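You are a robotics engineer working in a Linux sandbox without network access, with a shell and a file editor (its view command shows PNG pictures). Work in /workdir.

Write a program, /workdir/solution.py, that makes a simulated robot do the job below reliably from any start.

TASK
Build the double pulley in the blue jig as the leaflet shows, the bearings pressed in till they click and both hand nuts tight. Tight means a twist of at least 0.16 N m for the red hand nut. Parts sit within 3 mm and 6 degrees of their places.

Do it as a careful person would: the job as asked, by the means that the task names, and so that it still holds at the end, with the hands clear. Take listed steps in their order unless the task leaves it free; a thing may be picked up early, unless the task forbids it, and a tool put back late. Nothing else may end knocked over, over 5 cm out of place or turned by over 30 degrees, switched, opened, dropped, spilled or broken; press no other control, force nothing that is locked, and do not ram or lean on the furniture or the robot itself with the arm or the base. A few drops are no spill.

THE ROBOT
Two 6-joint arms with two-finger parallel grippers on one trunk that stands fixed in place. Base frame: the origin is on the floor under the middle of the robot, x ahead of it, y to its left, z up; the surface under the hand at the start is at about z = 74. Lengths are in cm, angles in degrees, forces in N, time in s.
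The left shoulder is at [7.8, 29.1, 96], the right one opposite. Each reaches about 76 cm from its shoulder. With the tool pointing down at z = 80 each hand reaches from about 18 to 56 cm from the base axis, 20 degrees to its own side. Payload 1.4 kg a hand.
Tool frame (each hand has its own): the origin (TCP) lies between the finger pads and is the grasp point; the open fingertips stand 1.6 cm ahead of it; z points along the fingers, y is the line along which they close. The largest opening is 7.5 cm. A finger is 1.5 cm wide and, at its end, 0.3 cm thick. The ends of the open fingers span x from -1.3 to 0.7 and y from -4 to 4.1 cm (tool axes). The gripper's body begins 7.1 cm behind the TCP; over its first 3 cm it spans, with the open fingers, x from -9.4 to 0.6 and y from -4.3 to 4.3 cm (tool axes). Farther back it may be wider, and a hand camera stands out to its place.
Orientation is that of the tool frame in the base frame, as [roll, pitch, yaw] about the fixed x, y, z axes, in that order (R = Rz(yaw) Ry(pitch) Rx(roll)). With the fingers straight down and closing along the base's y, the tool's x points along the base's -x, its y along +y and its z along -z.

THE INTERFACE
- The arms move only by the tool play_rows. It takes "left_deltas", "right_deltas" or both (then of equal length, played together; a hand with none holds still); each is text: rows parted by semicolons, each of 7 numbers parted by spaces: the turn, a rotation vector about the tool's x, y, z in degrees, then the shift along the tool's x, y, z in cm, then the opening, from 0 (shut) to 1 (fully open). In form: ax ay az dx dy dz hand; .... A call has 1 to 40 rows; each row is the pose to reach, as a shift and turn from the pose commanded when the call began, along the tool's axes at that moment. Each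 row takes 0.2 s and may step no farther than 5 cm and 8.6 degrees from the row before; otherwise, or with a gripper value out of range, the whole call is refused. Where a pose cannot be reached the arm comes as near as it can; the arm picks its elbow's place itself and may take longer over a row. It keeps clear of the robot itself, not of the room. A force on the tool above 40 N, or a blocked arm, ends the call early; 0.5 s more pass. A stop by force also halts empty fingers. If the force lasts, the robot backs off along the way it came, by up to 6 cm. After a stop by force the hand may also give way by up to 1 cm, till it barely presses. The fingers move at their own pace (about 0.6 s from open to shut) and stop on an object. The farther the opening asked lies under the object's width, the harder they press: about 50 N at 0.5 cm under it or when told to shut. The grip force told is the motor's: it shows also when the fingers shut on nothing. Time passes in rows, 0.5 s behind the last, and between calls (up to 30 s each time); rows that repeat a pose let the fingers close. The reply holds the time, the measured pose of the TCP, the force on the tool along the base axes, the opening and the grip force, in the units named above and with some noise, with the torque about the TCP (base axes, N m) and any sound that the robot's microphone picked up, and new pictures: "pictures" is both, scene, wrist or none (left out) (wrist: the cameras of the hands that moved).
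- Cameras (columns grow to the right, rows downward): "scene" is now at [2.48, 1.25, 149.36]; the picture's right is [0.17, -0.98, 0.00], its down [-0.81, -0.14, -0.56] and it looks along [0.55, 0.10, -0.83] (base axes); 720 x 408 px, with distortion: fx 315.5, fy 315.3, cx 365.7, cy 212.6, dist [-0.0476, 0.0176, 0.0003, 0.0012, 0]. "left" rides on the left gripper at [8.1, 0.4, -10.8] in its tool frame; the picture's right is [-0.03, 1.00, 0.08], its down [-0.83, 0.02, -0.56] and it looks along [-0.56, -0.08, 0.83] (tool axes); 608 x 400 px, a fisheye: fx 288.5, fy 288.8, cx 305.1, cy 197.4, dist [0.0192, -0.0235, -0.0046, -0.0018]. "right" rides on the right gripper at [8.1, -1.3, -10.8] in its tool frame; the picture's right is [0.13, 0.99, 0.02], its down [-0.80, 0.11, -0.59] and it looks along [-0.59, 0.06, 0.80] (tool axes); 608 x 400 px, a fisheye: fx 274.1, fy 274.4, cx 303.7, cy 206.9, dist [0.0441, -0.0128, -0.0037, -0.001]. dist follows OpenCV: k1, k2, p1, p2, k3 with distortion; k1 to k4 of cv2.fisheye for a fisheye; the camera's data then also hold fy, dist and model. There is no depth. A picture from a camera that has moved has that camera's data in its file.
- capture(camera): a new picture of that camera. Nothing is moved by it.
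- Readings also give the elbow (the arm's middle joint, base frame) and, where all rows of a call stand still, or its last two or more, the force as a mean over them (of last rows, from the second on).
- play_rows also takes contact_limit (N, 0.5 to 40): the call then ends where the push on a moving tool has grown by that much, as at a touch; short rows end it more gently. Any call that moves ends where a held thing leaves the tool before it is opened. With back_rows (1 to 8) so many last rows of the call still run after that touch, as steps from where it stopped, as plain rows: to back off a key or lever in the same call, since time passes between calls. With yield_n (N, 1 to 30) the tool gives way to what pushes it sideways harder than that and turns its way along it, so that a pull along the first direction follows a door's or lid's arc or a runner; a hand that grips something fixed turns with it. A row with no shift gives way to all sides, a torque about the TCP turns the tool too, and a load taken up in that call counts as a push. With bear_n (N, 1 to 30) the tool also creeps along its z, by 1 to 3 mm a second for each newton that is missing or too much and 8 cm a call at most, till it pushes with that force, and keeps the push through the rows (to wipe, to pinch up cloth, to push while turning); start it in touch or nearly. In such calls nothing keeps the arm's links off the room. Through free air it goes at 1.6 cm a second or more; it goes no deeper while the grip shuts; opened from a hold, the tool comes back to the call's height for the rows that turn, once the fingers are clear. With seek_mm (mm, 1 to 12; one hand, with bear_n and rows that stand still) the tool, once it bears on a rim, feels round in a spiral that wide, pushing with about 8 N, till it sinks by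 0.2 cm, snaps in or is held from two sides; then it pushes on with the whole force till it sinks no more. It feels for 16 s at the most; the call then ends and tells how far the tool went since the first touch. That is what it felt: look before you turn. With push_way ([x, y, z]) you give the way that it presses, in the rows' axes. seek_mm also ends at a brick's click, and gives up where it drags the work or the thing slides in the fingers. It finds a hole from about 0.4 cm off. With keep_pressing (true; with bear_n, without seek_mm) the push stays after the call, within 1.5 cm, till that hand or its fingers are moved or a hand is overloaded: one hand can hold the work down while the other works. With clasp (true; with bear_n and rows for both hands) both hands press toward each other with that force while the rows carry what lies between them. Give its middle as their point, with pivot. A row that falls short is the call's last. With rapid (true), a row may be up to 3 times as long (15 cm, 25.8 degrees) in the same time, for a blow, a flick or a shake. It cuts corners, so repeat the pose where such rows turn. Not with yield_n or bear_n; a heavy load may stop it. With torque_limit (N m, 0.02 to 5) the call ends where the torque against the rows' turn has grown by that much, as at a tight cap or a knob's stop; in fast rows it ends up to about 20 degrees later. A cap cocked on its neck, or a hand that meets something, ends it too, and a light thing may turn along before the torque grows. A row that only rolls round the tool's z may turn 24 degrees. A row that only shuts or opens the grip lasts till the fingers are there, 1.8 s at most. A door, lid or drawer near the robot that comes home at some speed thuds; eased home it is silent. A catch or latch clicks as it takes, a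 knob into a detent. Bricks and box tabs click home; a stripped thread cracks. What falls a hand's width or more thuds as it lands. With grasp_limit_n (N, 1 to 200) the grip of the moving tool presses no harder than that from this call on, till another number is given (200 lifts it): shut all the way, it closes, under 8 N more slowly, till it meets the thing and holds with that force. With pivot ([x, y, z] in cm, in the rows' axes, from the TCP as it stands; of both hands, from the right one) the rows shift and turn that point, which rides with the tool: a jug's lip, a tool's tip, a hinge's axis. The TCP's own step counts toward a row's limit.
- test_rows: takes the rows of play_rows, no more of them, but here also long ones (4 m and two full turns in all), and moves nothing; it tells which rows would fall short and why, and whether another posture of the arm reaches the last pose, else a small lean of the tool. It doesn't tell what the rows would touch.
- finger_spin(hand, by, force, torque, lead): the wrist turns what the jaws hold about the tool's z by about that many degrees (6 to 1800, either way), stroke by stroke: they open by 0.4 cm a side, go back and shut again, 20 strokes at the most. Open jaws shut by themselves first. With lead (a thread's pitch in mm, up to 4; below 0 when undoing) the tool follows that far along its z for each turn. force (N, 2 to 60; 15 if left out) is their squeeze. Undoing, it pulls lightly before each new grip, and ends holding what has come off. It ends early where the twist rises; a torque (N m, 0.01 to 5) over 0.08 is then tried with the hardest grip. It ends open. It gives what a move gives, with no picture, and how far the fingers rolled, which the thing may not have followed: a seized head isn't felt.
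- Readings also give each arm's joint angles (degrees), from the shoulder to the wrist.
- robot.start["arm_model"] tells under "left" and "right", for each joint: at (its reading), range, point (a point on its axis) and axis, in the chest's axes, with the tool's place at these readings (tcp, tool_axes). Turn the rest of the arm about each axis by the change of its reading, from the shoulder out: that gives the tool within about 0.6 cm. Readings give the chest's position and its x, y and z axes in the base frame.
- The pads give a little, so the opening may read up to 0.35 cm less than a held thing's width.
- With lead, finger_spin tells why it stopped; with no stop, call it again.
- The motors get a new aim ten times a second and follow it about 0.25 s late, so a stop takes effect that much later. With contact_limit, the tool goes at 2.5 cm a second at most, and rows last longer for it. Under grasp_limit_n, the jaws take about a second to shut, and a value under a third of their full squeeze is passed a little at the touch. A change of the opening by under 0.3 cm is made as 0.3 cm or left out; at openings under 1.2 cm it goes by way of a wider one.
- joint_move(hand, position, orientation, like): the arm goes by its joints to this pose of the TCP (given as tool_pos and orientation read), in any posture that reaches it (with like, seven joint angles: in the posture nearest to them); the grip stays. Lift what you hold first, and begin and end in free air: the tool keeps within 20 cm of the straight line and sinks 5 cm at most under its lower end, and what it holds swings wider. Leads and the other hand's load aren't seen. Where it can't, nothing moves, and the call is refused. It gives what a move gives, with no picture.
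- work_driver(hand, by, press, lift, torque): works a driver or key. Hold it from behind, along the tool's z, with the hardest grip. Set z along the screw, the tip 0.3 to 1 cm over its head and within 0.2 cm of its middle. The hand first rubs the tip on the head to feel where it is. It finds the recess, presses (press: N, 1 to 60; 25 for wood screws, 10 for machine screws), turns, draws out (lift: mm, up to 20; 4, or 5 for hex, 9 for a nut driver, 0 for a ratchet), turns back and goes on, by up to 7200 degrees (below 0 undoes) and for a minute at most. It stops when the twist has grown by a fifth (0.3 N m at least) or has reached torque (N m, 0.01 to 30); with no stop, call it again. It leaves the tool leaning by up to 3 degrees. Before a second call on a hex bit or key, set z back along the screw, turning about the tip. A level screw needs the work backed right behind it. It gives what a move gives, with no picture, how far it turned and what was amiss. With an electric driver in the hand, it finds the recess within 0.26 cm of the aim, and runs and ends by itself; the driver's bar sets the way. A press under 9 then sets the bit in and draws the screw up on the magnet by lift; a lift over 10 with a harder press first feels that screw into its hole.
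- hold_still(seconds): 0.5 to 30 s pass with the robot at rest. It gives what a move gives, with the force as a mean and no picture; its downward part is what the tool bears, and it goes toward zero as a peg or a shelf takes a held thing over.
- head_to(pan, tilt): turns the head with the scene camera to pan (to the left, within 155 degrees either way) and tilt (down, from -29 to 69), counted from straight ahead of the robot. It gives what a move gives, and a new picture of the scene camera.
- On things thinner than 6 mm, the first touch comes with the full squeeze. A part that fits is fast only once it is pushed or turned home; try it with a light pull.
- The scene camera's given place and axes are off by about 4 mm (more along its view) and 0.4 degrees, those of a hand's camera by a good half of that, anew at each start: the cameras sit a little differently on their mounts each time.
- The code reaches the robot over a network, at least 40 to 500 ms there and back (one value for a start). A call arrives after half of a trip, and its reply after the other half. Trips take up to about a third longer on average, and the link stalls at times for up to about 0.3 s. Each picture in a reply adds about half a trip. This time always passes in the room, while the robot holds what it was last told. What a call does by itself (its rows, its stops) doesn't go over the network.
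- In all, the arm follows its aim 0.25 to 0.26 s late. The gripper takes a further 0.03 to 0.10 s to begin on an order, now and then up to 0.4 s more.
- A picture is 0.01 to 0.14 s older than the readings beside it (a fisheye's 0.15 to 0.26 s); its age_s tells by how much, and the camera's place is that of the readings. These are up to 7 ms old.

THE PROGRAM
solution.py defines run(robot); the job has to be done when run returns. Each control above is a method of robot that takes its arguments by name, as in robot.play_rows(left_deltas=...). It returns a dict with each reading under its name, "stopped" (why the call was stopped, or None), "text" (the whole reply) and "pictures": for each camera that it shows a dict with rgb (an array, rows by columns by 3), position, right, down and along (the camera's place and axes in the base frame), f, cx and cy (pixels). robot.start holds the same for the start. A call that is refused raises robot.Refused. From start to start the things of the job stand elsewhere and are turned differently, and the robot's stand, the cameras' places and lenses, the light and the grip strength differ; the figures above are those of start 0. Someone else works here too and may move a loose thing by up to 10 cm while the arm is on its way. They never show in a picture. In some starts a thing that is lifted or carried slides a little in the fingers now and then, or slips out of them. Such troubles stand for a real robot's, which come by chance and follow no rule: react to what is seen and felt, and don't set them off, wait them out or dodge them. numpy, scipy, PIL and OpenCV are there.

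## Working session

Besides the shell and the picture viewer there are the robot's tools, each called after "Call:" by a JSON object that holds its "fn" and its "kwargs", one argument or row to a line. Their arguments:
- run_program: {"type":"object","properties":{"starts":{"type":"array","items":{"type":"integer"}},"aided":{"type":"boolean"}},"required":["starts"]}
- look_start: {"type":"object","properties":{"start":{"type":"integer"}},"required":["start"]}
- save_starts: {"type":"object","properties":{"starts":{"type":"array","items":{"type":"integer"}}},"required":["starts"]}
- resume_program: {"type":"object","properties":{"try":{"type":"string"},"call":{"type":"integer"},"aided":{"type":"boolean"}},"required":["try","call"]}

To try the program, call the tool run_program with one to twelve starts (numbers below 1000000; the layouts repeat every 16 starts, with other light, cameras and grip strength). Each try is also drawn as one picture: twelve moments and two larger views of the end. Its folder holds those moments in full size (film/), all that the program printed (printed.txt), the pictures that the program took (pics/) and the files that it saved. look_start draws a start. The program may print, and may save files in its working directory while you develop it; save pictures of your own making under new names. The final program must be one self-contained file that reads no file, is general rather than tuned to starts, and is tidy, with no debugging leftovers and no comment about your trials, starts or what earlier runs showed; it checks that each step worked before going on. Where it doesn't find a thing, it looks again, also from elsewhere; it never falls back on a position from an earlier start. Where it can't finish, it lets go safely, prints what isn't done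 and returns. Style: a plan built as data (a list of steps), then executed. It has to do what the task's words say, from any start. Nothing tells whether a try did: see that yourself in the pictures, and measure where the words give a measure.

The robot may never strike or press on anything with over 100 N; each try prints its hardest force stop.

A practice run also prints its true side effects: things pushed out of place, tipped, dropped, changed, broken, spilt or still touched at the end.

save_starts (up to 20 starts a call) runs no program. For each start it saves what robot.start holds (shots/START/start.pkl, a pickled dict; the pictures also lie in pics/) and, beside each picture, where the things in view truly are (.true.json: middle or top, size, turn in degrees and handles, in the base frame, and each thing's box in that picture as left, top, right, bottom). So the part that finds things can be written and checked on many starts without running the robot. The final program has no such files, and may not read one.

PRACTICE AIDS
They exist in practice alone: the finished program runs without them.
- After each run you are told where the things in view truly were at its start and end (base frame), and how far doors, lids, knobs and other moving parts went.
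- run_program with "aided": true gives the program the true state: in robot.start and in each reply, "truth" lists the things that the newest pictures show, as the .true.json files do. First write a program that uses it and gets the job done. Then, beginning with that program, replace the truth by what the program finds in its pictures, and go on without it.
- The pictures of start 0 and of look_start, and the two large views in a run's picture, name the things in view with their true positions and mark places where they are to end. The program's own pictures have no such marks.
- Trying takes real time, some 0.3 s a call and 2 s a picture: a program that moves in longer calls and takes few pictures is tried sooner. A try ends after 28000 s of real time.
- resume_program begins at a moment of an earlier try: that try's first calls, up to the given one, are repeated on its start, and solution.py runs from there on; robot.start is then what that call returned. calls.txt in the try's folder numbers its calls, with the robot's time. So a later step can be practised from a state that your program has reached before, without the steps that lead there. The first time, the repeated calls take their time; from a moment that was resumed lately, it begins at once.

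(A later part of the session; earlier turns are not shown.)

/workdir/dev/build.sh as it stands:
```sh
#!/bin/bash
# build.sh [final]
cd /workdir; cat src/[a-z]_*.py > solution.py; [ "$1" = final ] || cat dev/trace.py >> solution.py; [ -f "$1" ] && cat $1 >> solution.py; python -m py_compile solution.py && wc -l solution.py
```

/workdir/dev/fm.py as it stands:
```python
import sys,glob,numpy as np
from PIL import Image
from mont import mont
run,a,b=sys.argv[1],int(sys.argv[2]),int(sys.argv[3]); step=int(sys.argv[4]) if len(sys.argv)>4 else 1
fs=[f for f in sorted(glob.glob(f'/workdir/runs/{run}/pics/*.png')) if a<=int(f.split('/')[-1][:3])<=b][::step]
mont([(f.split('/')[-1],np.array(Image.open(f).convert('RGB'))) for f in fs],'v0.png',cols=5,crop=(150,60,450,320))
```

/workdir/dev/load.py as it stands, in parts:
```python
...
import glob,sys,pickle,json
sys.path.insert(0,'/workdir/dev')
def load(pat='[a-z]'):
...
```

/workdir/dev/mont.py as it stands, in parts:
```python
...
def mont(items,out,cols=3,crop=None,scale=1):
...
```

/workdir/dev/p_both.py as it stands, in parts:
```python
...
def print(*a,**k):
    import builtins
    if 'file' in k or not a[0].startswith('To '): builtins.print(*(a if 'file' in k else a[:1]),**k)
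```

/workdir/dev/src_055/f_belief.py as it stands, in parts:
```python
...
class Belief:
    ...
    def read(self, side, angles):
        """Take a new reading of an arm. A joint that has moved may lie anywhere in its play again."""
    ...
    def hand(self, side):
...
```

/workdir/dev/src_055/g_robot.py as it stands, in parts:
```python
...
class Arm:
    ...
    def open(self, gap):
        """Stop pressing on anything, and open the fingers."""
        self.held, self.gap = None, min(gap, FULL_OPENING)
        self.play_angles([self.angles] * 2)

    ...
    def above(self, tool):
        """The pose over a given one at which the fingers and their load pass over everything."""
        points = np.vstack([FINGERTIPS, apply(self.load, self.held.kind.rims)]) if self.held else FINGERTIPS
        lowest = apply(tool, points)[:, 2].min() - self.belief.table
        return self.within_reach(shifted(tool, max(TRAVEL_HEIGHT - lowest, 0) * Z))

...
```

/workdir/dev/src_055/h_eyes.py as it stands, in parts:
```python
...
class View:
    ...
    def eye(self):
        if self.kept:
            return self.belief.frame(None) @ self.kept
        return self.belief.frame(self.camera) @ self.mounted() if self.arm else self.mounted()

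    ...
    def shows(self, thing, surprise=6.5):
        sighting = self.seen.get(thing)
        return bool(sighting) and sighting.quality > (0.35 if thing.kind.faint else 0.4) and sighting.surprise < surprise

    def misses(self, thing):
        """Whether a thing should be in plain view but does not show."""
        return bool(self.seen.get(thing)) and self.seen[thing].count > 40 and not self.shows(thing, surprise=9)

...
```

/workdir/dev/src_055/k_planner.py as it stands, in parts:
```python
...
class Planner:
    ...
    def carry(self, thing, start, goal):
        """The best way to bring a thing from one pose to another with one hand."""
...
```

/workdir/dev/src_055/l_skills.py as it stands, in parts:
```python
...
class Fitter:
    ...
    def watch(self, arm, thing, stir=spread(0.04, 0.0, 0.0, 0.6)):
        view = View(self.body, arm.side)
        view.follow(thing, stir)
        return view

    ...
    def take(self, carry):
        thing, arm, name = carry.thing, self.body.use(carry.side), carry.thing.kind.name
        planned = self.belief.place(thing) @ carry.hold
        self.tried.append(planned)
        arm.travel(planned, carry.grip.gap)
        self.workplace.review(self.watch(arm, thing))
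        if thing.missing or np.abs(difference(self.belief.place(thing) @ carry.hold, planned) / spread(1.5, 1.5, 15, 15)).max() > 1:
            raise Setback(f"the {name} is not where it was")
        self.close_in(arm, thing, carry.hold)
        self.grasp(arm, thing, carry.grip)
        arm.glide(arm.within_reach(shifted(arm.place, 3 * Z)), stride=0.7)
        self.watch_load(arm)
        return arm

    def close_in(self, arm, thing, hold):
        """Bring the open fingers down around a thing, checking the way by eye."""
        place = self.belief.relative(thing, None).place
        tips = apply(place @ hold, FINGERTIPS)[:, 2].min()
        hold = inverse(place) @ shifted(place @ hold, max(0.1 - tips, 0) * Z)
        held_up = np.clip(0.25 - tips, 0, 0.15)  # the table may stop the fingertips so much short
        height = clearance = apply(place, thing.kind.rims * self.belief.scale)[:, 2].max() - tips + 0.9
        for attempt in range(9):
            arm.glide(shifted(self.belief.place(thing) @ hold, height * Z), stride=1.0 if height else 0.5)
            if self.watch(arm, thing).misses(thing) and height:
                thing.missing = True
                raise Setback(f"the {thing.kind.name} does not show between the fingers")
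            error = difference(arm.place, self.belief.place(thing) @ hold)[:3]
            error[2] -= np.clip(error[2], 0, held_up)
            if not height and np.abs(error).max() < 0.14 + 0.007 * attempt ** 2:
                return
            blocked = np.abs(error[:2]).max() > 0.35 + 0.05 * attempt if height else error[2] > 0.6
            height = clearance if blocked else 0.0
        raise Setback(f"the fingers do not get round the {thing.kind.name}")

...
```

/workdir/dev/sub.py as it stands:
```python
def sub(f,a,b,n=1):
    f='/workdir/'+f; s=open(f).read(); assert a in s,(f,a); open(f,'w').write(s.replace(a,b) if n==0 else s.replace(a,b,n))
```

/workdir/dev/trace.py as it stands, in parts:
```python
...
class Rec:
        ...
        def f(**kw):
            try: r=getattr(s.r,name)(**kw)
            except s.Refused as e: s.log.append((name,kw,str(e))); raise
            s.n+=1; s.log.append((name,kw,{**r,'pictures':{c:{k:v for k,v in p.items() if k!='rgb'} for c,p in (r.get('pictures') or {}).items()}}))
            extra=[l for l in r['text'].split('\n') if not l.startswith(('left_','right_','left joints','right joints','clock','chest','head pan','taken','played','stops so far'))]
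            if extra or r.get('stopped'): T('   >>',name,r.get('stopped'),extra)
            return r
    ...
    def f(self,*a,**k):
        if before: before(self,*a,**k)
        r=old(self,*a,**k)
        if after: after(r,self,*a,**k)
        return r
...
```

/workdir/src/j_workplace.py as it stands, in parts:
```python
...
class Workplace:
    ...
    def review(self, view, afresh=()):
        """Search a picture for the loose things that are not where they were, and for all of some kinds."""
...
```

Call:
{"fn": "run_program", "kwargs": {
  "starts": [246,200,201,205,207,224,225,231,220],
  "aided": true
}}

```text
start 246: the program ran to its end; ended at 56 s after 17 calls; force stops 0; side effects: none; picture: runs/058_start246/film.png
truly, at the start (base frame, cm): studded side plate middle [54.4, 37.3, 76.4], turned -11.0 degrees; orange cable guard middle [33.5, 27.4, 75.3], turned -29.0 degrees; drilled side plate middle [51.9, -21.8, 74.6], turned -65.0 degrees; brass bush middle [46.6, 24.7, 74.3], turned -55.0 degrees; black pulley wheel middle [37.9, 35.9, 74.3], turned -4.0 degrees; white spacer middle [45.1, 19.1, 73.7], turned 48.0 degrees; brass bush middle [31.6, 13.5, 74.3], turned 45.0 degrees; black pulley wheel middle [39.2, -21.2, 74.3], turned 107.0 degrees; white spacer middle [36.7, -9.8, 73.7], turned -110.0 degrees; ball bearing middle [53.0, 8.3, 73.7], turned -149.0 degrees; red hand nut middle [32.4, -31.2, 74.4], turned -173.0 degrees; ball bearing middle [30.9, 8.6, 73.7], turned -105.0 degrees; red hand nut middle [33.0, 0.2, 74.4], turned 67.0 degrees; plate rest middle [52.2, -22.2, 73.8], turned -92.0 degrees
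truly, at the end (base frame, cm): studded side plate middle [54.4, 37.3, 76.4], turned -11.0 degrees; orange cable guard middle [33.5, 27.4, 75.3], turned -29.0 degrees; drilled side plate middle [51.9, -21.8, 74.6], turned -65.0 degrees; brass bush middle [46.6, 24.7, 74.3], turned -55.0 degrees; black pulley wheel middle [37.9, 35.9, 74.3], turned -4.0 degrees; white spacer middle [45.1, 19.1, 73.7], turned 48.0 degrees; brass bush middle [31.6, 13.5, 74.3], turned 45.0 degrees; black pulley wheel middle [39.2, -21.2, 74.3], turned 107.0 degrees; white spacer middle [36.7, -9.8, 73.7], turned -110.0 degrees; ball bearing middle [53.0, 8.3, 73.7], turned -149.0 degrees; red hand nut middle [32.4, -31.2, 74.4], turned -173.0 degrees; ball bearing middle [30.9, 8.6, 73.7], turned -105.0 degrees; red hand nut middle [33.0, 0.2, 74.4], turned 67.0 degrees; leaflet middle [72.0, 3.9, 86.0], turned -99.0 degrees
[]
The pulley is built.

start 200: the program ran to its end; ended at 62 s after 17 calls; force stops 0; side effects: none; picture: runs/058_start200/film.png
truly, at the start (base frame, cm): studded side plate middle [66.8, 33.8, 77.0], turned -128.0 degrees; orange cable guard middle [30.2, -15.1, 75.9], turned -159.0 degrees; drilled side plate middle [60.1, -16.7, 75.4], turned 82.0 degrees; brass bush middle [33.4, 15.8, 75.0], turned -142.0 degrees; black pulley wheel middle [46.8, 42.7, 75.0], turned 137.0 degrees; white spacer middle [35.1, 37.6, 74.5], turned -62.0 degrees; brass bush middle [37.2, -14.2, 75.0], turned 122.0 degrees; black pulley wheel middle [36.6, -21.2, 75.0], turned 63.0 degrees; white spacer middle [58.5, 8.2, 74.5], turned 152.0 degrees; ball bearing middle [35.5, 28.4, 74.5], turned 117.0 degrees; red hand nut middle [37.0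, 3.3, 75.1], turned 159.0 degrees; ball bearing middle [45.5, 15.9, 74.5], turned 85.0 degrees; red hand nut middle [34.2, -4.9, 75.1], turned 68.0 degrees; plate rest middle [59.9, -17.2, 74.6], turned -73.0 degrees
truly, at the end (base frame, cm): studded side plate middle [66.8, 33.8, 77.0], turned -128.0 degrees; orange cable guard middle [30.2, -15.1, 75.9], turned -159.0 degrees; drilled side plate middle [60.1, -16.7, 75.4], turned 82.0 degrees; brass bush middle [33.4, 15.8, 75.0], turned -142.0 degrees; black pulley wheel middle [46.8, 42.7, 75.0], turned 137.0 degrees; white spacer middle [35.1, 37.6, 74.5], turned -62.0 degrees; brass bush middle [37.2, -14.2, 75.0], turned 122.0 degrees; black pulley wheel middle [36.6, -21.2, 75.0], turned 63.0 degrees; white spacer middle [58.5, 8.2, 74.5], turned 152.0 degrees; ball bearing middle [35.5, 28.4, 74.5], turned 117.0 degrees; red hand nut middle [37.0, 3.3, 75.1], turned 159.0 degrees; ball bearing middle [45.5, 15.9, 74.5], turned 85.0 degrees; red hand nut middle [34.2, -4.9, 75.1], turned 68.0 degrees; yellow weight plate middle [43.8, 87.3, 77.7], turned -3.0 degrees
[]
The pulley is built.

start 201: the program ran to its end; ended at 62 s after 17 calls; force stops 0; side effects: none; picture: runs/058_start201/film.png
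truly, at the start (base frame, cm): studded side plate middle [52.0, 30.8, 77.1], turned -97.0 degrees; orange cable guard middle [37.4, 19.7, 76.0], turned 158.0 degrees; drilled side plate middle [52.3, -17.6, 75.4], turned 67.0 degrees; brass bush middle [62.4, -11.5, 75.0], turned 118.0 degrees; black pulley wheel middle [34.2, 45.5, 75.0], turned 124.0 degrees; white spacer middle [62.1, 12.8, 74.4], turned -29.0 degrees; brass bush middle [39.9, 28.1, 75.0], turned 126.0 degrees; black pulley wheel middle [44.4, -28.3, 75.0], turned -54.0 degrees; white spacer middle [31.0, -11.7, 74.4], turned -6.0 degrees; ball bearing middle [60.5, 7.3, 74.4], turned -84.0 degrees; red hand nut middle [33.0, 31.4, 75.1], turned -13.0 degrees; ball bearing middle [33.3, -24.6, 74.4], turned -165.0 degrees; red hand nut middle [31.0, 9.7, 75.1], turned -86.0 degrees; plate rest middle [52.8, -17.6, 74.6], turned -122.0 degrees
truly, at the end (base frame, cm): studded side plate middle [52.0, 30.8, 77.1], turned -97.0 degrees; orange cable guard middle [37.4, 19.7, 76.0], turned 158.0 degrees; drilled side plate middle [52.3, -17.6, 75.4], turned 67.0 degrees; brass bush middle [62.4, -11.5, 75.0], turned 118.0 degrees; black pulley wheel middle [34.2, 45.5, 75.0], turned 124.0 degrees; white spacer middle [62.1, 12.8, 74.4], turned -29.0 degrees; brass bush middle [39.9, 28.1, 75.0], turned 126.0 degrees; black pulley wheel middle [44.4, -28.3, 75.0], turned -54.0 degrees; white spacer middle [31.0, -11.7, 74.4], turned -6.0 degrees; ball bearing middle [60.5, 7.3, 74.4], turned -84.0 degrees; red hand nut middle [33.0, 31.4, 75.1], turned -13.0 degrees; ball bearing middle [33.3, -24.6, 74.4], turned -165.0 degrees; red hand nut middle [31.0, 9.7, 75.1], turned -86.0 degrees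; plate rest middle [52.8, -17.6, 74.6], turned -122.0 degrees; leaflet middle [80.5, 8.2, 86.2], turned -82.0 degrees
[]
The pulley is built.

start 205: the program ran to its end; ended at 56 s after 17 calls; force stops 0; side effects: none; picture: runs/058_start205/film.png
truly, at the start (base frame, cm): studded side plate middle [61.2, 44.2, 76.4], turned 138.0 degrees; orange cable guard middle [49.7, 25.5, 75.3], turned 74.0 degrees; drilled side plate middle [64.1, -8.1, 74.5], turned 35.0 degrees; brass bush middle [41.1, 36.3, 74.3], turned -64.0 degrees; black pulley wheel middle [68.6, 25.7, 74.3], turned -165.0 degrees; white spacer middle [44.9, 4.3, 73.7], turned -12.0 degrees; brass bush middle [36.4, 26.2, 74.3], turned 148.0 degrees; black pulley wheel middle [66.5, 10.2, 74.3], turned -104.0 degrees; white spacer middle [49.2, 33.3, 73.7], turned -104.0 degrees; ball bearing middle [46.7, -26.0, 73.7], turned -76.0 degrees; red hand nut middle [41.6, 46.5, 74.4], turned -18.0 degrees; ball bearing middle [33.6, 4.4, 73.7], turned -39.0 degrees; red hand nut middle [44.8, -5.5, 74.4], turned -135.0 degrees
truly, at the end (base frame, cm): studded side plate middle [61.2, 44.2, 76.4], turned 138.0 degrees; orange cable guard middle [49.7, 25.5, 75.3], turned 74.0 degrees; drilled side plate middle [64.1, -8.1, 74.5], turned 35.0 degrees; brass bush middle [41.1, 36.3, 74.3], turned -64.0 degrees; black pulley wheel middle [68.6, 25.7, 74.3], turned -165.0 degrees; white spacer middle [44.9, 4.3, 73.7], turned -12.0 degrees; brass bush middle [36.4, 26.2, 74.3], turned 148.0 degrees; black pulley wheel middle [66.5, 10.2, 74.3], turned -104.0 degrees; white spacer middle [49.2, 33.3, 73.7], turned -104.0 degrees; ball bearing middle [46.7,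 -26.0, 73.7], turned -76.0 degrees; red hand nut middle [41.6, 46.5, 74.4], turned -18.0 degrees; ball bearing middle [33.6, 4.4, 73.7], turned -39.0 degrees; red hand nut middle [44.8, -5.5, 74.4], turned -135.0 degrees
[]
The pulley is built.

start 207: the program ran to its end; ended at 48 s after 14 calls; force stops 0; side effects: none; picture: runs/058_start207/film.png
truly, at the start (base frame, cm): studded side plate middle [49.1, 34.9, 76.6], turned 102.0 degrees; orange cable guard middle [52.0, -11.4, 75.5], turned 174.0 degrees; drilled side plate middle [63.2, -16.5, 75.0], turned 132.0 degrees; brass bush middle [37.0, 5.4, 74.6], turned 106.0 degrees; black pulley wheel middle [36.2, 39.8, 74.6], turned -69.0 degrees; white spacer middle [43.2, 4.9, 74.1], turned -174.0 degrees; brass bush middle [58.1, -4.6, 74.6], turned -1.0 degrees; black pulley wheel middle [44.2, -22.6, 74.6], turned -109.0 degrees; white spacer middle [53.9, 22.5, 74.1], turned 79.0 degrees; ball bearing middle [39.8, 10.9, 74.1], turned -81.0 degrees; red hand nut middle [28.0, 23.8, 74.7], turned -133.0 degrees; ball bearing middle [34.5, 23.4, 74.1], turned -42.0 degrees; red hand nut middle [38.3, -3.1, 74.7], turned 136.0 degrees
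truly, at the end (base frame, cm): studded side plate middle [49.1, 34.9, 76.6], turned 102.0 degrees; orange cable guard middle [52.0, -11.4, 75.5], turned 174.0 degrees; drilled side plate middle [63.2, -16.5, 75.0], turned 132.0 degrees; brass bush middle [37.0, 5.4, 74.6], turned 106.0 degrees; black pulley wheel middle [36.2, 39.8, 74.6], turned -69.0 degrees; white spacer middle [43.2, 4.9, 74.1], turned -174.0 degrees; brass bush middle [58.1, -4.6, 74.6], turned -1.0 degrees; black pulley wheel middle [44.2, -22.6, 74.6], turned -109.0 degrees; white spacer middle [53.9, 22.5, 74.1], turned 79.0 degrees; ball bearing middle [39.8, 10.9, 74.1], turned -81.0 degrees; red hand nut middle [28.0, 23.8, 74.7], turned -133.0 degrees; ball bearing middle [34.5, 23.4, 74.1], turned -42.0 degrees; red hand nut middle [38.3, -3.1, 74.7], turned 136.0 degrees; plate rest middle [63.3, -16.1, 74.2], turned -48.0 degrees
[]
The pulley is built.

start 224: the program ran to its end; ended at 56 s after 17 calls; force stops 0; side effects: none; picture: runs/058_start224/film.png
truly, at the start (base frame, cm): studded side plate middle [39.7, 19.4, 77.1], turned 121.0 degrees; orange cable guard middle [48.9, 30.5, 76.0], turned 45.0 degrees; drilled side plate middle [48.9, -11.9, 75.3], turned 107.0 degrees; brass bush middle [32.6, 12.8, 75.0], turned 42.0 degrees; black pulley wheel middle [58.1, 45.3, 75.0], turned -142.0 degrees; white spacer middle [39.5, 31.9, 74.5], turned -131.0 degrees; brass bush middle [34.1, -6.1, 75.0], turned 139.0 degrees; black pulley wheel middle [46.4, -29.7, 75.0], turned 59.0 degrees; white spacer middle [37.9, 37.4, 74.5], turned -98.0 degrees; ball bearing middle [60.1, 14.0, 74.5], turned 78.0 degrees; red hand nut middle [29.6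, 36.0, 75.1], turned -111.0 degrees; ball bearing middle [35.6, -15.3, 74.5], turned 2.0 degrees; red hand nut middle [62.7, -7.7, 75.1], turned 166.0 degrees; plate rest middle [48.3, -11.8, 74.5], turned -70.0 degrees
truly, at the end (base frame, cm): studded side plate middle [39.7, 19.4, 77.1], turned 121.0 degrees; orange cable guard middle [48.9, 30.5, 76.0], turned 45.0 degrees; drilled side plate middle [48.9, -11.9, 75.3], turned 107.0 degrees; brass bush middle [32.6, 12.8, 75.0], turned 42.0 degrees; black pulley wheel middle [58.1, 45.3, 75.0], turned -142.0 degrees; white spacer middle [39.5, 31.9, 74.5], turned -131.0 degrees; brass bush middle [34.1, -6.1, 75.0], turned 139.0 degrees; black pulley wheel middle [46.4, -29.7, 75.0], turned 59.0 degrees; white spacer middle [37.9, 37.4, 74.5], turned -98.0 degrees; ball bearing middle [60.1, 14.0, 74.5], turned 78.0 degrees; red hand nut middle [29.6, 36.0, 75.1], turned -111.0 degrees; ball bearing middle [35.6, -15.3, 74.5], turned 2.0 degrees; red hand nut middle [62.7, -7.7, 75.1], turned 166.0 degrees
[]
The pulley is built.

start 225: the program ran to its end; ended at 57 s after 17 calls; force stops 0; side effects: none; picture: runs/058_start225/film.png
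truly, at the start (base frame, cm): studded side plate middle [68.4, 36.3, 76.5], turned -79.0 degrees; orange cable guard middle [61.0, 4.1, 75.4], turned -94.0 degrees; drilled side plate middle [63.6, -17.7, 74.9], turned 129.0 degrees; brass bush middle [40.8, -10.3, 74.4], turned -8.0 degrees; black pulley wheel middle [37.1, -22.2, 74.5], turned -22.0 degrees; white spacer middle [35.7, -1.6, 73.9], turned 32.0 degrees; brass bush middle [52.2, -15.7, 74.4], turned 50.0 degrees; black pulley wheel middle [51.8, 39.2, 74.5], turned 120.0 degrees; white spacer middle [64.6, -30.4, 73.9], turned 3.0 degrees; ball bearing middle [38.2, 14.8, 73.9], turned -141.0 degrees; red hand nut middle [41.5, 11.4, 74.6], turned -169.0 degrees; ball bearing middle [32.1, 10.3, 73.9], turned -139.0 degrees; red hand nut middle [27.9, 33.8, 74.6], turned -88.0 degrees
truly, at the end (base frame, cm): studded side plate middle [68.4, 36.3, 76.5], turned -79.0 degrees; orange cable guard middle [61.0, 4.1, 75.4], turned -94.0 degrees; drilled side plate middle [63.6, -17.7, 74.9], turned 129.0 degrees; brass bush middle [40.8, -10.3, 74.4], turned -8.0 degrees; black pulley wheel middle [37.1, -22.2, 74.5], turned -22.0 degrees; white spacer middle [35.7, -1.6, 73.9], turned 32.0 degrees; brass bush middle [52.2, -15.7, 74.4], turned 50.0 degrees; black pulley wheel middle [51.8, 39.2, 74.5], turned 120.0 degrees; white spacer middle [64.6, -30.4, 73.9], turned 3.0 degrees; ball bearing middle [38.2, 14.8, 73.9], turned -141.0 degrees; red hand nut middle [41.5, 11.4, 74.6], turned -169.0 degrees; ball bearing middle [32.1, 10.3, 73.9], turned -139.0 degrees; red hand nut middle [27.9, 33.8, 74.6], turned -88.0 degrees
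[]
The pulley is built.

start 231: the program ran to its end; ended at 57 s after 17 calls; force stops 0; side effects: none; picture: runs/058_start231/film.png
truly, at the start (base frame, cm): studded side plate middle [62.7, 10.7, 76.5], turned -59.0 degrees; orange cable guard middle [67.4, 22.1, 75.4], turned 66.0 degrees; drilled side plate middle [56.0, -21.6, 74.6], turned 129.0 degrees; brass bush middle [55.9, 25.9, 74.4], turned 56.0 degrees; black pulley wheel middle [43.3, 30.3, 74.4], turned -55.0 degrees; white spacer middle [51.3, 18.6, 73.8], turned -113.0 degrees; brass bush middle [57.3, -30.6, 74.4], turned 0.0 degrees; black pulley wheel middle [33.5, -8.5, 74.4], turned 180.0 degrees; white spacer middle [45.8, -1.4, 73.8], turned 109.0 degrees; ball bearing middle [38.5, -1.7, 73.8], turned 83.0 degrees; red hand nut middle [43.2, 8.5, 74.5], turned 124.0 degrees; ball bearing middle [63.6, 31.6, 73.8], turned 133.0 degrees; red hand nut middle [33.1, 11.1, 74.5], turned 51.0 degrees; yellow weight plate middle [30.7, 82.8, 77.0], turned 7.0 degrees; red weight plate middle [30.2, 87.1, 78.9], turned 7.0 degrees
truly, at the end (base frame, cm): studded side plate middle [62.7, 10.7, 76.5], turned -59.0 degrees; orange cable guard middle [67.4, 22.1, 75.4], turned 66.0 degrees; drilled side plate middle [56.0, -21.6, 74.6], turned 129.0 degrees; brass bush middle [55.9, 25.9, 74.4], turned 56.0 degrees; black pulley wheel middle [43.3, 30.3, 74.4], turned -55.0 degrees; white spacer middle [51.3, 18.6, 73.8], turned -113.0 degrees; brass bush middle [57.3, -30.6, 74.4], turned 0.0 degrees; black pulley wheel middle [33.5, -8.5, 74.4], turned 180.0 degrees; white spacer middle [45.8, -1.4, 73.8], turned 109.0 degrees; ball bearing middle [38.5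, -1.7, 73.8], turned 83.0 degrees; red hand nut middle [43.2, 8.5, 74.5], turned 124.0 degrees; ball bearing middle [63.6, 31.6, 73.8], turned 133.0 degrees; red hand nut middle [33.1, 11.1, 74.5], turned 51.0 degrees
[]
The pulley is built.

start 220: the program ran to its end; ended at 51 s after 14 calls; force stops 0; side effects: none; picture: runs/058_start220/film.png
truly, at the start (base frame, cm): studded side plate middle [32.8, 25.7, 77.0], turned -94.0 degrees; orange cable guard middle [47.6, 13.4, 76.0], turned 122.0 degrees; drilled side plate middle [58.6, -27.5, 75.4], turned 86.0 degrees; brass bush middle [43.9, -32.7, 75.0], turned 140.0 degrees; black pulley wheel middle [53.7, 28.4, 75.1], turned -82.0 degrees; white spacer middle [33.3, 3.0, 74.5], turned -94.0 degrees; brass bush middle [42.9, 3.6, 75.0], turned 142.0 degrees; black pulley wheel middle [64.6, 0.4, 75.1], turned 144.0 degrees; white spacer middle [55.0, -15.3, 74.5], turned 69.0 degrees; ball bearing middle [57.4, 18.0, 74.5], turned -172.0 degrees; red hand nut middle [37.9, -21.9, 75.1], turned -77.0 degrees; ball bearing middle [49.9, -22.2, 74.5], turned -146.0 degrees; red hand nut middle [51.8, 18.2, 75.1], turned -164.0 degrees; plate rest middle [58.3, -27.1, 74.6], turned -105.0 degrees; yellow weight plate middle [33.6, 79.9, 77.7], turned 5.0 degrees; red weight plate middle [33.8, 82.1, 79.6], turned 2.0 degrees
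truly, at the end (base frame, cm): studded side plate middle [32.8, 25.7, 77.0], turned -94.0 degrees; orange cable guard middle [47.6, 13.4, 76.0], turned 122.0 degrees; drilled side plate middle [58.6, -27.5, 75.4], turned 86.0 degrees; brass bush middle [43.9, -32.7, 75.0], turned 140.0 degrees; black pulley wheel middle [53.7, 28.4, 75.1], turned -82.0 degrees; white spacer middle [33.3, 3.0, 74.5], turned -94.0 degrees; brass bush middle [42.9, 3.6, 75.0], turned 142.0 degrees; black pulley wheel middle [64.6, 0.4, 75.1], turned 144.0 degrees; white spacer middle [55.0, -15.3, 74.5], turned 69.0 degrees; ball bearing middle [57.4, 18.0, 74.5], turned -172.0 degrees; red hand nut middle [37.9, -21.9, 75.1], turned -77.0 degrees; ball bearing middle [49.9, -22.2, 74.5], turned -146.0 degrees; red hand nut middle [51.8, 18.2, 75.1], turned -164.0 degrees; plate rest middle [58.3, -27.1, 74.6], turned -105.0 degrees; yellow weight plate middle [33.6, 79.9, 77.7], turned 5.0 degrees; red weight plate middle [33.8, 82.1, 79.6], turned 2.0 degrees
[]
The pulley is built.
```

```bash
cd /workdir && python3 - <<'E'
import glob,re
n=0
for d in sorted(glob.glob('runs/038_*')+glob.glob('runs/04[0678]_*')):
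    try: L=open(d+'/trace.txt').read().split('\n')
    except: continue
    for i,l in enumerate(L):
        if re.match(r'\d+\s+take\s+[lr] ',l):
            n+=1
            nxt=next((x for x in L[i+1:i+6] if re.match(r'\d+\s+close_in',x)),None)
            if nxt and ' NO ' in nxt:
                end=next((x for x in L[i+1:i+25] if 'SETBACK' in x or ' grasp ' in x),'')
                print(d[5:],'|',' '.join(l.split()[:6]),'|',' '.join(nxt.split()[4:6]),'|',' '.join(end.split()[1:10]))
print(n)
E
grep -n "245" /dev/null; cd dev; python3 - <<'E'
import glob
fs=sorted(glob.glob('/workdir/runs/055_start245/pics/*.png')); print(' '.join(f.split('/')[-1][:5] for f in fs[135:215]))
E
```

```text
038_start200 | 309 take l spac7 q0.79/1.6/74 base[33.86 | q0.03/0.3/108 NO | SETBACK the spacer does not show between the fingers
038_start200 | 314 take l spac12 q0.85/1.0/57 base[3.54 | UNSEEN NO | grasp l spac12 UNSEEN NO base[3.55 -6.88 -2.03] y-82.6
038_start201 | 65 take l bush4 q0.72/2.5/116 base[19.39 | q0.01/0.3/168 NO | SETBACK the bush does not show between the fingers
038_start201 | 216 take l bear11 q0.90/0.7/69 base[-2.30 | UNSEEN NO | grasp l bear11 UNSEEN NO base[-2.30 -8.56 -2.01] y-98.6
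038_start208 | 203 take l bear11 q0.91/0.9/65 base[2.07 | UNSEEN NO | grasp l bear11 UNSEEN NO base[2.01 -8.53 -2.02] y-88.4
038_start210 | 86 take r bush4 q0.75/2.1/127 base[-30.82 | q0.00/0.2/183 NO | SETBACK the bush does not show between the fingers
040_start217 | 175 take l bear11 q0.85/0.9/71 base[-2.27 | q0.00/0.3/27 NO | grasp l bear11 q0.56/2.4/34 base[-2.35 -8.77 -1.99] y-95.5 t0.0
040_start218 | 102 take r bush9 q0.67/2.0/123 base[-19.04 | q0.01/0.7/177 NO | SETBACK the bush does not show between the fingers
040_start219 | 151 take l whee5 q0.75/1.4/220 base[36.34 | q0.01/0.4/306 NO | SETBACK the wheel does not show between the fingers
040_start220 | 90 take r bush4 q0.68/2.4/102 base[-31.02 | q0.03/0.7/154 NO | SETBACK the bush does not show between the fingers
047_start225 | 198 take r whee10 q0.72/2.9/261 base[-24.49 | q0.03/1.0/354 NO | SETBACK the wheel does not show between the fingers
047_start227 | 241 take r bear6 q0.90/1.4/67 base[32.37 | q0.00/0.1/97 NO | SETBACK the bearing does not show between the fingers
047_start228 | 362 take r hand13 q0.75/1.2/135 base[18.15 | q0.00/0.7/196 NO | SETBACK the hand nut does not show between the
047_start231 | 65 take l bush9 q0.65/2.1/116 base[22.72 | q0.03/0.3/173 NO | SETBACK the bush does not show between the fingers
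047_start232 | 318 take l spac12 q0.85/1.8/57 base[3.57 | UNSEEN NO | grasp l spac12 UNSEEN NO base[3.56 -6.87 -1.97] y-88.0
047_start233 | 203 take l bear11 q0.91/0.6/70 base[-2.24 | UNSEEN NO | grasp l bear11 UNSEEN NO base[-2.24 -8.60 -1.99] y-99.4
1154
353_r 355_r 357_r 362_r 364_r 366_r 375_r 377_r 379_r 381_r 383_r 385_r 387_r 390_r 392_r 395_r 397_r 400_r 402_r 404_r 406_r 408_r 410_r 412_r 415_r 418_r 420_r 422_r 425_r 427_r 429_r 431_r 433_r 435_r 437_r 441_r 443_r 445_r 447_r 449_r 451_r 454_r 456_r 458_r 460_r 463_r 465_r 467_r 469_r 472_r 474_r 476_r 478_r 482_r 485_r 489_r 492_r 494_r 497_r 501_r 506_r 509_r 511_r 513_r 515_r 517_r 521_r 523_r 528_r 531_r 535_r 540_r 543_r 545_r 547_r 549_r 551_r 553_r 556_r 558_r
```

```bash
cd /workdir && cat > /tmp/ed.py <<'E'
import sys; sys.path.insert(0,'/workdir/dev')
from sub import sub
sub('src/l_skills.py','''        self.workplace.review(self.watch(arm, thing))
        if thing.missing or''','''        view = self.watch(arm, thing)
        self.workplace.review(view)
        if thing.missing or''')
sub('src/l_skills.py','self.close_in(arm, thing, carry.hold)','self.close_in(arm, thing, carry.hold, seen=view.shows(thing))')
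sub('src/l_skills.py','''    def close_in(self, arm, thing, hold):
        """Bring the open fingers down around a thing, checking the way by eye."""''','''    def close_in(self, arm, thing, hold, seen):
        """Bring the open fingers down around a thing, checking the way by eye.
        It may be hidden from near by only if it has just been seen from above."""''')
sub('src/l_skills.py','''            if self.watch(arm, thing).misses(thing) and height:
''','''            view = self.watch(arm, thing)
            seen = seen or view.shows(thing, surprise=9)
            if height and (view.misses(thing) or not seen):
''')
E
python3 /tmp/ed.py; grep -n "close_in" src/*.py dev/p_*.py; cd dev; python3 fm.py 055_start245 465 531
```

```text
src/l_skills.py:71:        self.close_in(arm, thing, carry.hold, seen=view.shows(thing))
src/l_skills.py:77:    def close_in(self, arm, thing, hold, seen):
```

View /workdir/dev/v0.png

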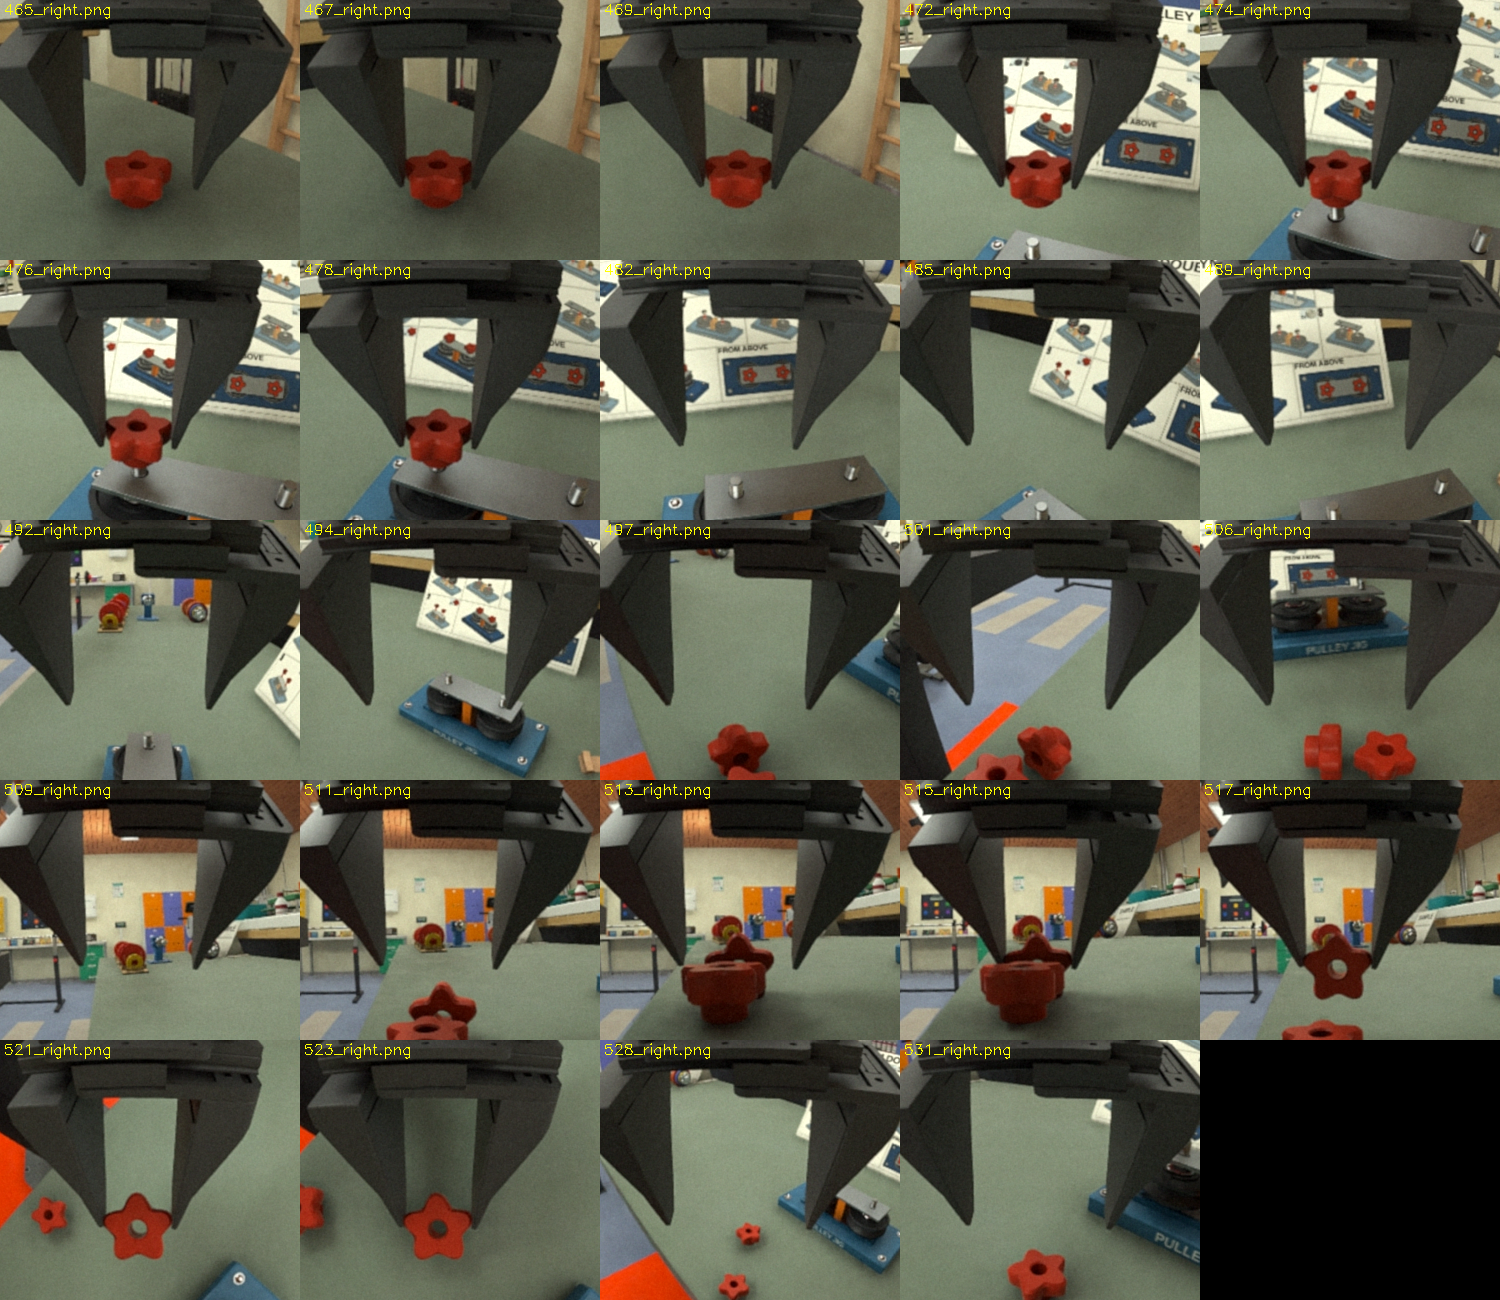

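```bash
cd /workdir && python3 - <<'E'
import glob,re
for d in sorted(glob.glob('runs/040_*')+glob.glob('runs/047_*')):
    on=False; out=[]
    for l in open(d+'/trace.txt'):
        if ' STEP ' in l:
            if on: print(d[-3:],' '.join(out))
            on='hand nut on' in l; out=[]
        elif on:
            m=re.match(r'\d+\s+(\w+).*hand.*base\[(\S+) (\S+) (\S+)\] y(\S+) t(\S+)',l)
            if m and m.group(1) in('enter','slide_do','confirm'):
                x,y,z=map(float,m.group(2,3,4)); r=((abs(x)-4.6)**2+y*y)**.5
                if z<6.8: out.append(f"{m.group(1)[0]}{r:.2f}/{z:.2f}"+(f"t{m.group(6)}" if m.group(1)=='confirm' else ''))
            elif ' rub' in l: out.append('R')
            elif 'SETBACK' in l: out.append('SB')
E
grep -n "def rub" -A16 src/g_robot.py; cd dev; python3 - <<'E'
import numpy as np
from PIL import Image
from mont import mont
mont([(str(n),np.array(Image.open(f'/workdir/runs/055_start245/pics/{n}_right.png').convert('RGB'))) for n in (474,476,478,545,547,549)],'v0.png',cols=3,crop=(220,190,370,330),scale=3)
E
```

```text
212 e0.15/5.89 s0.13/5.90 c0.08/5.93t0.3
212 e0.14/6.78 e0.09/6.38 R e0.06/6.39 e0.21/5.94 s0.17/5.96 c0.11/5.98t0.3
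213 e0.12/6.11 s0.13/6.10 c0.12/6.12t0.5
213 e0.09/6.25 s0.07/6.14 c0.04/6.11t0.4
214 e0.03/6.11 s0.02/6.10 c0.08/6.12t0.5
214 e0.13/6.05 s0.12/6.08 c0.09/6.07t0.4
215 e0.32/6.72 e0.16/6.07 s0.17/6.08 c0.12/5.99t0.2
215 e0.08/6.06 s0.10/5.95 c0.09/5.97t0.9
217 e0.05/5.94 s0.04/5.95 c0.08/5.99t0.2
217 e0.08/5.99 s0.06/5.96 c0.05/5.95t0.5
218 e0.02/5.95 s0.02/5.92 c0.08/5.85t0.5
218 e0.41/6.77 e0.06/5.88 s0.06/5.90 c0.02/5.87t0.2
219 e0.10/6.11 s0.15/6.11 c0.02/6.01t0.5
219 e0.15/6.10 s0.17/6.00 c0.11/6.02t0.3
220 e0.37/6.79 e0.09/6.26 s0.08/6.26 c0.09/6.22t0.2
220 e0.20/6.74 e0.25/6.52 R e0.05/6.17 s0.09/6.16 c0.10/6.13t0.6
221 e0.13/5.94 s0.03/5.90 c0.13/5.93t0.5
221 e0.07/5.88 s0.04/5.82 c0.06/5.80t0.4
222 e0.26/6.48 R e0.04/5.93 s0.04/5.96 c0.15/6.01t0.5
222 e0.43/6.66 e0.09/5.95 s0.07/5.99 c0.06/5.89t0.4
223 e0.05/5.96 s0.06/6.02 c0.14/5.99t0.4
223 e0.04/5.95 s0.03/5.95 c0.06/5.91t1.1
224 e0.11/6.30 s0.09/6.19 c0.02/6.23t0.4
224 e0.06/6.20 s0.05/6.19 c0.04/6.14t0.1
225 e0.20/5.96 s0.24/5.97 c0.16/5.94t0.4
225 e0.08/6.14 s0.07/6.25 c0.11/5.88t0.3
226 e0.06/6.19 s0.06/6.17 c0.17/6.17t0.8
226 e0.25/6.77 e0.04/6.09 s0.06/6.10 c0.06/6.07t0.1
227 e0.24/6.09 s0.30/6.12 c0.04/5.88t0.8
227 e0.39/6.55 e0.31/6.14 s0.40/6.16 c0.01/5.92t0.7
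228 SB e0.04/6.05 s0.09/6.01 c0.06/5.97t0.2
228 e0.09/6.00 s0.03/5.99 c0.03/6.00t0.1
229 e0.19/6.37 R e0.07/6.23 s0.04/6.23 c0.10/6.15t0.6
229 e0.04/6.27 s0.02/6.16 c0.02/6.12t0.4
230 e0.03/6.09 s0.06/6.06 c0.08/6.09t0.7
230 e0.07/6.06 s0.09/6.03 c0.10/6.03t0.5
231 e0.00/6.02 s0.07/6.04 c0.12/5.99t0.5
231 e0.03/5.97 s0.04/5.98 c0.02/5.95t0.3
232 e0.29/6.51 R e0.06/6.38 e0.05/6.32 e0.20/6.45 R e0.08/6.16 s0.07/6.16 c0.04/6.21t0.2
232 e0.17/6.58 e0.10/6.11 s0.10/6.09 c0.08/6.07t0.1
233 e0.04/5.98 s0.06/5.97 c0.11/6.04t0.3
233 e0.03/5.98 s0.04/5.96 c0.06/5.90t0.2
234 e0.04/5.90 s0.07/5.86 c0.04/5.77t1.0
234 e0.34/6.47 R e0.01/5.84 s0.01/5.81 c0.02/5.80t0.4
154:    def rub(self, centre, push, radius, twist, turns=4):
155-        """Bear down lightly on the held thing and circle with it round a true pose, outward and back."""
156-        point, shares = self.load[:3, 3], np.linspace(0, 1, 8 * turns + 1)
157-        sizes, phases = np.interp(shares, [0, 0.7, 1], [0, 1, 0]), 2 * np.pi * turns * shares
158-        steps = np.zeros((len(shares), 6))
159-        steps[:, [0, 1, 5]] = np.c_[radius * np.cos(phases), radius * np.sin(phases), np.radians(twist) * np.sin(0.62 * phases)]
160-        tools = [nudged(centre @ pose(point), size * step) @ pose(-point) for size, step in zip(sizes, steps)]
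161-        path = self.belief.angles_for(self.side, np.array(tools))
162-        leads = (FRICTION_LAG + BACKLASH) * np.tanh(np.diff(path, axis=0) / 0.05)
163-        pressed = self.strain(path[0], -push * Z, point)
164-        self.move([*(path[1:] + leads + pressed), path[-1] + pressed])
165-
166-    def push(self, point, most):
167-        """Press down with a point of the tool, harder and harder, then ease off. Returns whether it clicked."""
168-        angles, clicks, force, stopped = self.angles, self.body.clicks, 0, None
169-        while force < most and self.body.clicks == clicks and not stopped:
170-            stopped = self.play_angles([angles + self.strain(angles, -(force + more) * Z, point) for more in (1.3, 2.7, 4)])
```

View /workdir/dev/v0.png

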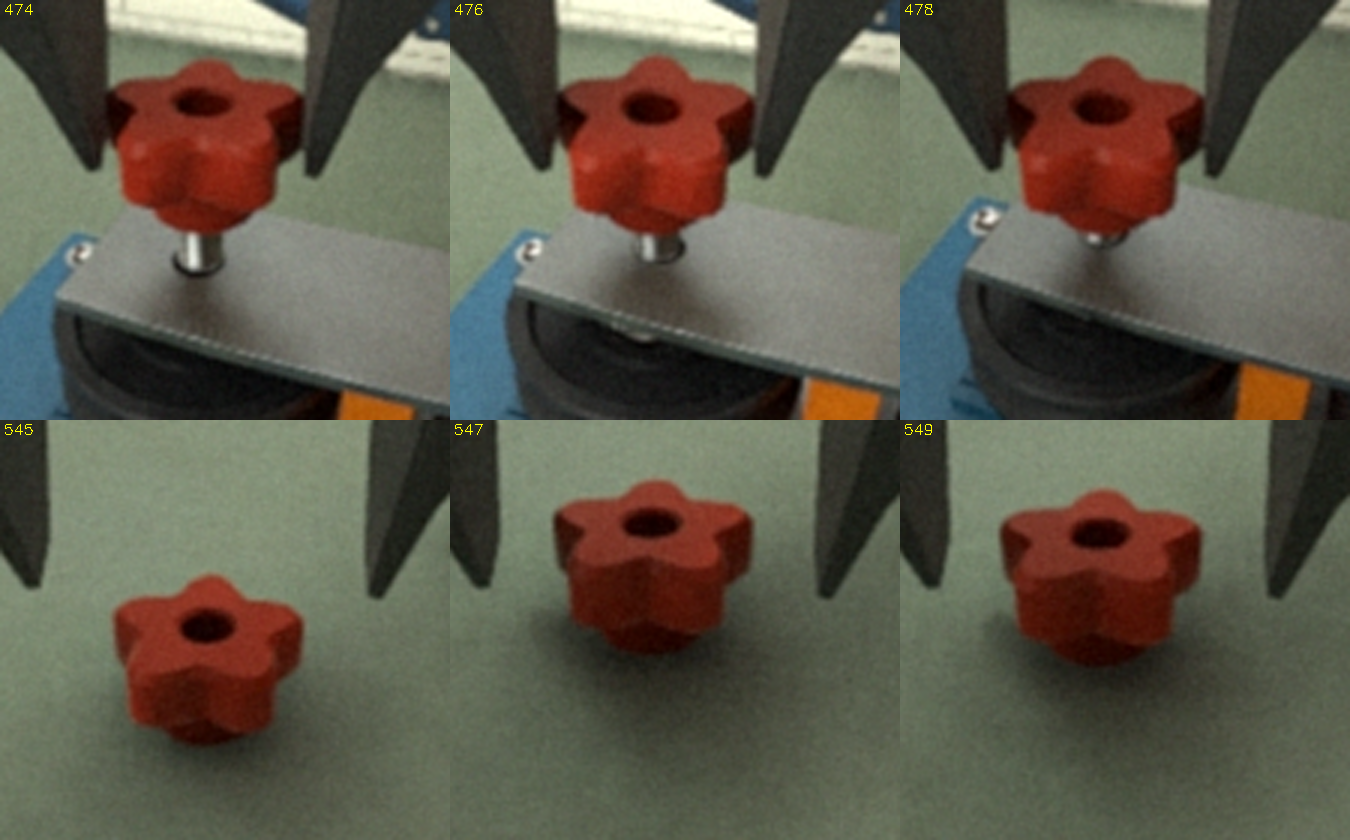

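```bash
cd /workdir && dev/build.sh
```

```text
2355 solution.py
```

Call:
{"fn": "run_program", "kwargs": {
  "starts": [245,246],
  "aided": true
}}

```text
start 245: the program ran to its end; ended at 1787 s after 710 calls; force stops 0; side effects: none; picture: runs/059_start245/film.png
truly, at the start (base frame, cm): studded side plate middle [59.7, 4.7, 78.0], turned -132.0 degrees; orange cable guard middle [61.9, -22.1, 76.9], turned 30.0 degrees; drilled side plate middle [50.6, -37.9, 76.3], turned 116.0 degrees; brass bush middle [39.0, -15.8, 76.0], turned 114.0 degrees; black pulley wheel middle [43.6, 20.1, 76.0], turned 150.0 degrees; white spacer middle [30.8, -50.0, 75.5], turned -123.0 degrees; brass bush middle [36.2, -0.8, 76.0], turned 19.0 degrees; black pulley wheel middle [31.3, -33.7, 76.0], turned -33.0 degrees; white spacer middle [28.2, -27.8, 75.5], turned 120.0 degrees; ball bearing middle [62.1, -6.2, 75.5], turned 67.0 degrees; red hand nut middle [30.0, -11.6, 76.1], turned 144.0 degrees; ball bearing middle [41.3, -34.9, 75.5], turned 87.0 degrees; red hand nut middle [47.6, -58.6, 76.1], turned 95.0 degrees; plate rest middle [50.9, -38.4, 75.6], turned -75.0 degrees
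truly, at the end (base frame, cm): studded side plate middle [51.3, -17.0, 79.9], turned -101.0 degrees; orange cable guard middle [51.3, -17.0, 79.2], turned 79.0 degrees; drilled side plate middle [51.3, -17.0, 81.3], turned -101.0 degrees; black pulley wheel middle [50.5, -21.3, 79.0], turned 134.0 degrees; white spacer middle [52.1, -12.8, 80.7], turned -47.0 degrees; brass bush middle [50.5, -21.3, 78.2], turned -12.0 degrees; black pulley wheel middle [52.1, -12.7, 79.0], turned 59.0 degrees; white spacer middle [50.4, -21.2, 80.7], turned 73.0 degrees; ball bearing middle [50.5, -21.3, 79.8], turned 44.0 degrees; red hand nut middle [50.6, -21.2, 82.7], turned -2.0 degrees; ball bearing middle [52.1, -12.7, 79.8], turned 135.0 degrees; red hand nut middle [52.2, -12.7, 82.7], turned 72.0 degrees; yellow weight plate middle [54.2, 65.4, 78.7], turned -11.0 degrees; plate rest middle [50.8, -38.4, 75.6], turned -75.0 degrees; red weight plate middle [55.0, 69.7, 80.5], turned -11.0 degrees; blue weight plate middle [55.8, 74.1, 79.5], turned -11.0 degrees
To put the first bush on: the bush does not show between the fingers.
The pulley is built.

start 246: the program ran to its end; ended at 1610 s after 648 calls; force stops 0; side effects: none; picture: runs/059_start246/film.png
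truly, at the start (base frame, cm): studded side plate middle [54.4, 37.3, 76.4], turned -11.0 degrees; orange cable guard middle [33.5, 27.4, 75.3], turned -29.0 degrees; drilled side plate middle [51.9, -21.8, 74.6], turned -65.0 degrees; brass bush middle [46.6, 24.7, 74.3], turned -55.0 degrees; black pulley wheel middle [37.9, 35.9, 74.3], turned -4.0 degrees; white spacer middle [45.1, 19.1, 73.7], turned 48.0 degrees; brass bush middle [31.6, 13.5, 74.3], turned 45.0 degrees; black pulley wheel middle [39.2, -21.2, 74.3], turned 107.0 degrees; white spacer middle [36.7, -9.8, 73.7], turned -110.0 degrees; ball bearing middle [53.0, 8.3, 73.7], turned -149.0 degrees; red hand nut middle [32.4, -31.2, 74.4], turned -173.0 degrees; ball bearing middle [30.9, 8.6, 73.7], turned -105.0 degrees; red hand nut middle [33.0, 0.2, 74.4], turned 67.0 degrees; plate rest middle [52.2, -22.2, 73.8], turned -92.0 degrees
truly, at the end (base frame, cm): studded side plate middle [45.6, 4.7, 78.3], turned -90.0 degrees; orange cable guard middle [45.6, 4.7, 77.6], turned -89.0 degrees; drilled side plate middle [45.6, 4.8, 79.9], turned 90.0 degrees; black pulley wheel middle [45.6, 9.2, 77.4], turned -73.0 degrees; black pulley wheel middle [45.6, 0.3, 77.4], turned 158.0 degrees; red hand nut middle [45.7, 0.3, 81.3], turned 29.0 degrees; red hand nut middle [45.5, 9.0, 81.3], turned -106.0 degrees; yellow weight plate middle [31.6, 85.9, 76.9], turned 1.0 degrees; red weight plate middle [31.5, 90.3, 78.8], turned 1.0 degrees; blue weight plate middle [31.5, 94.7, 77.7], turned 1.0 degrees
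The pulley is built.
```

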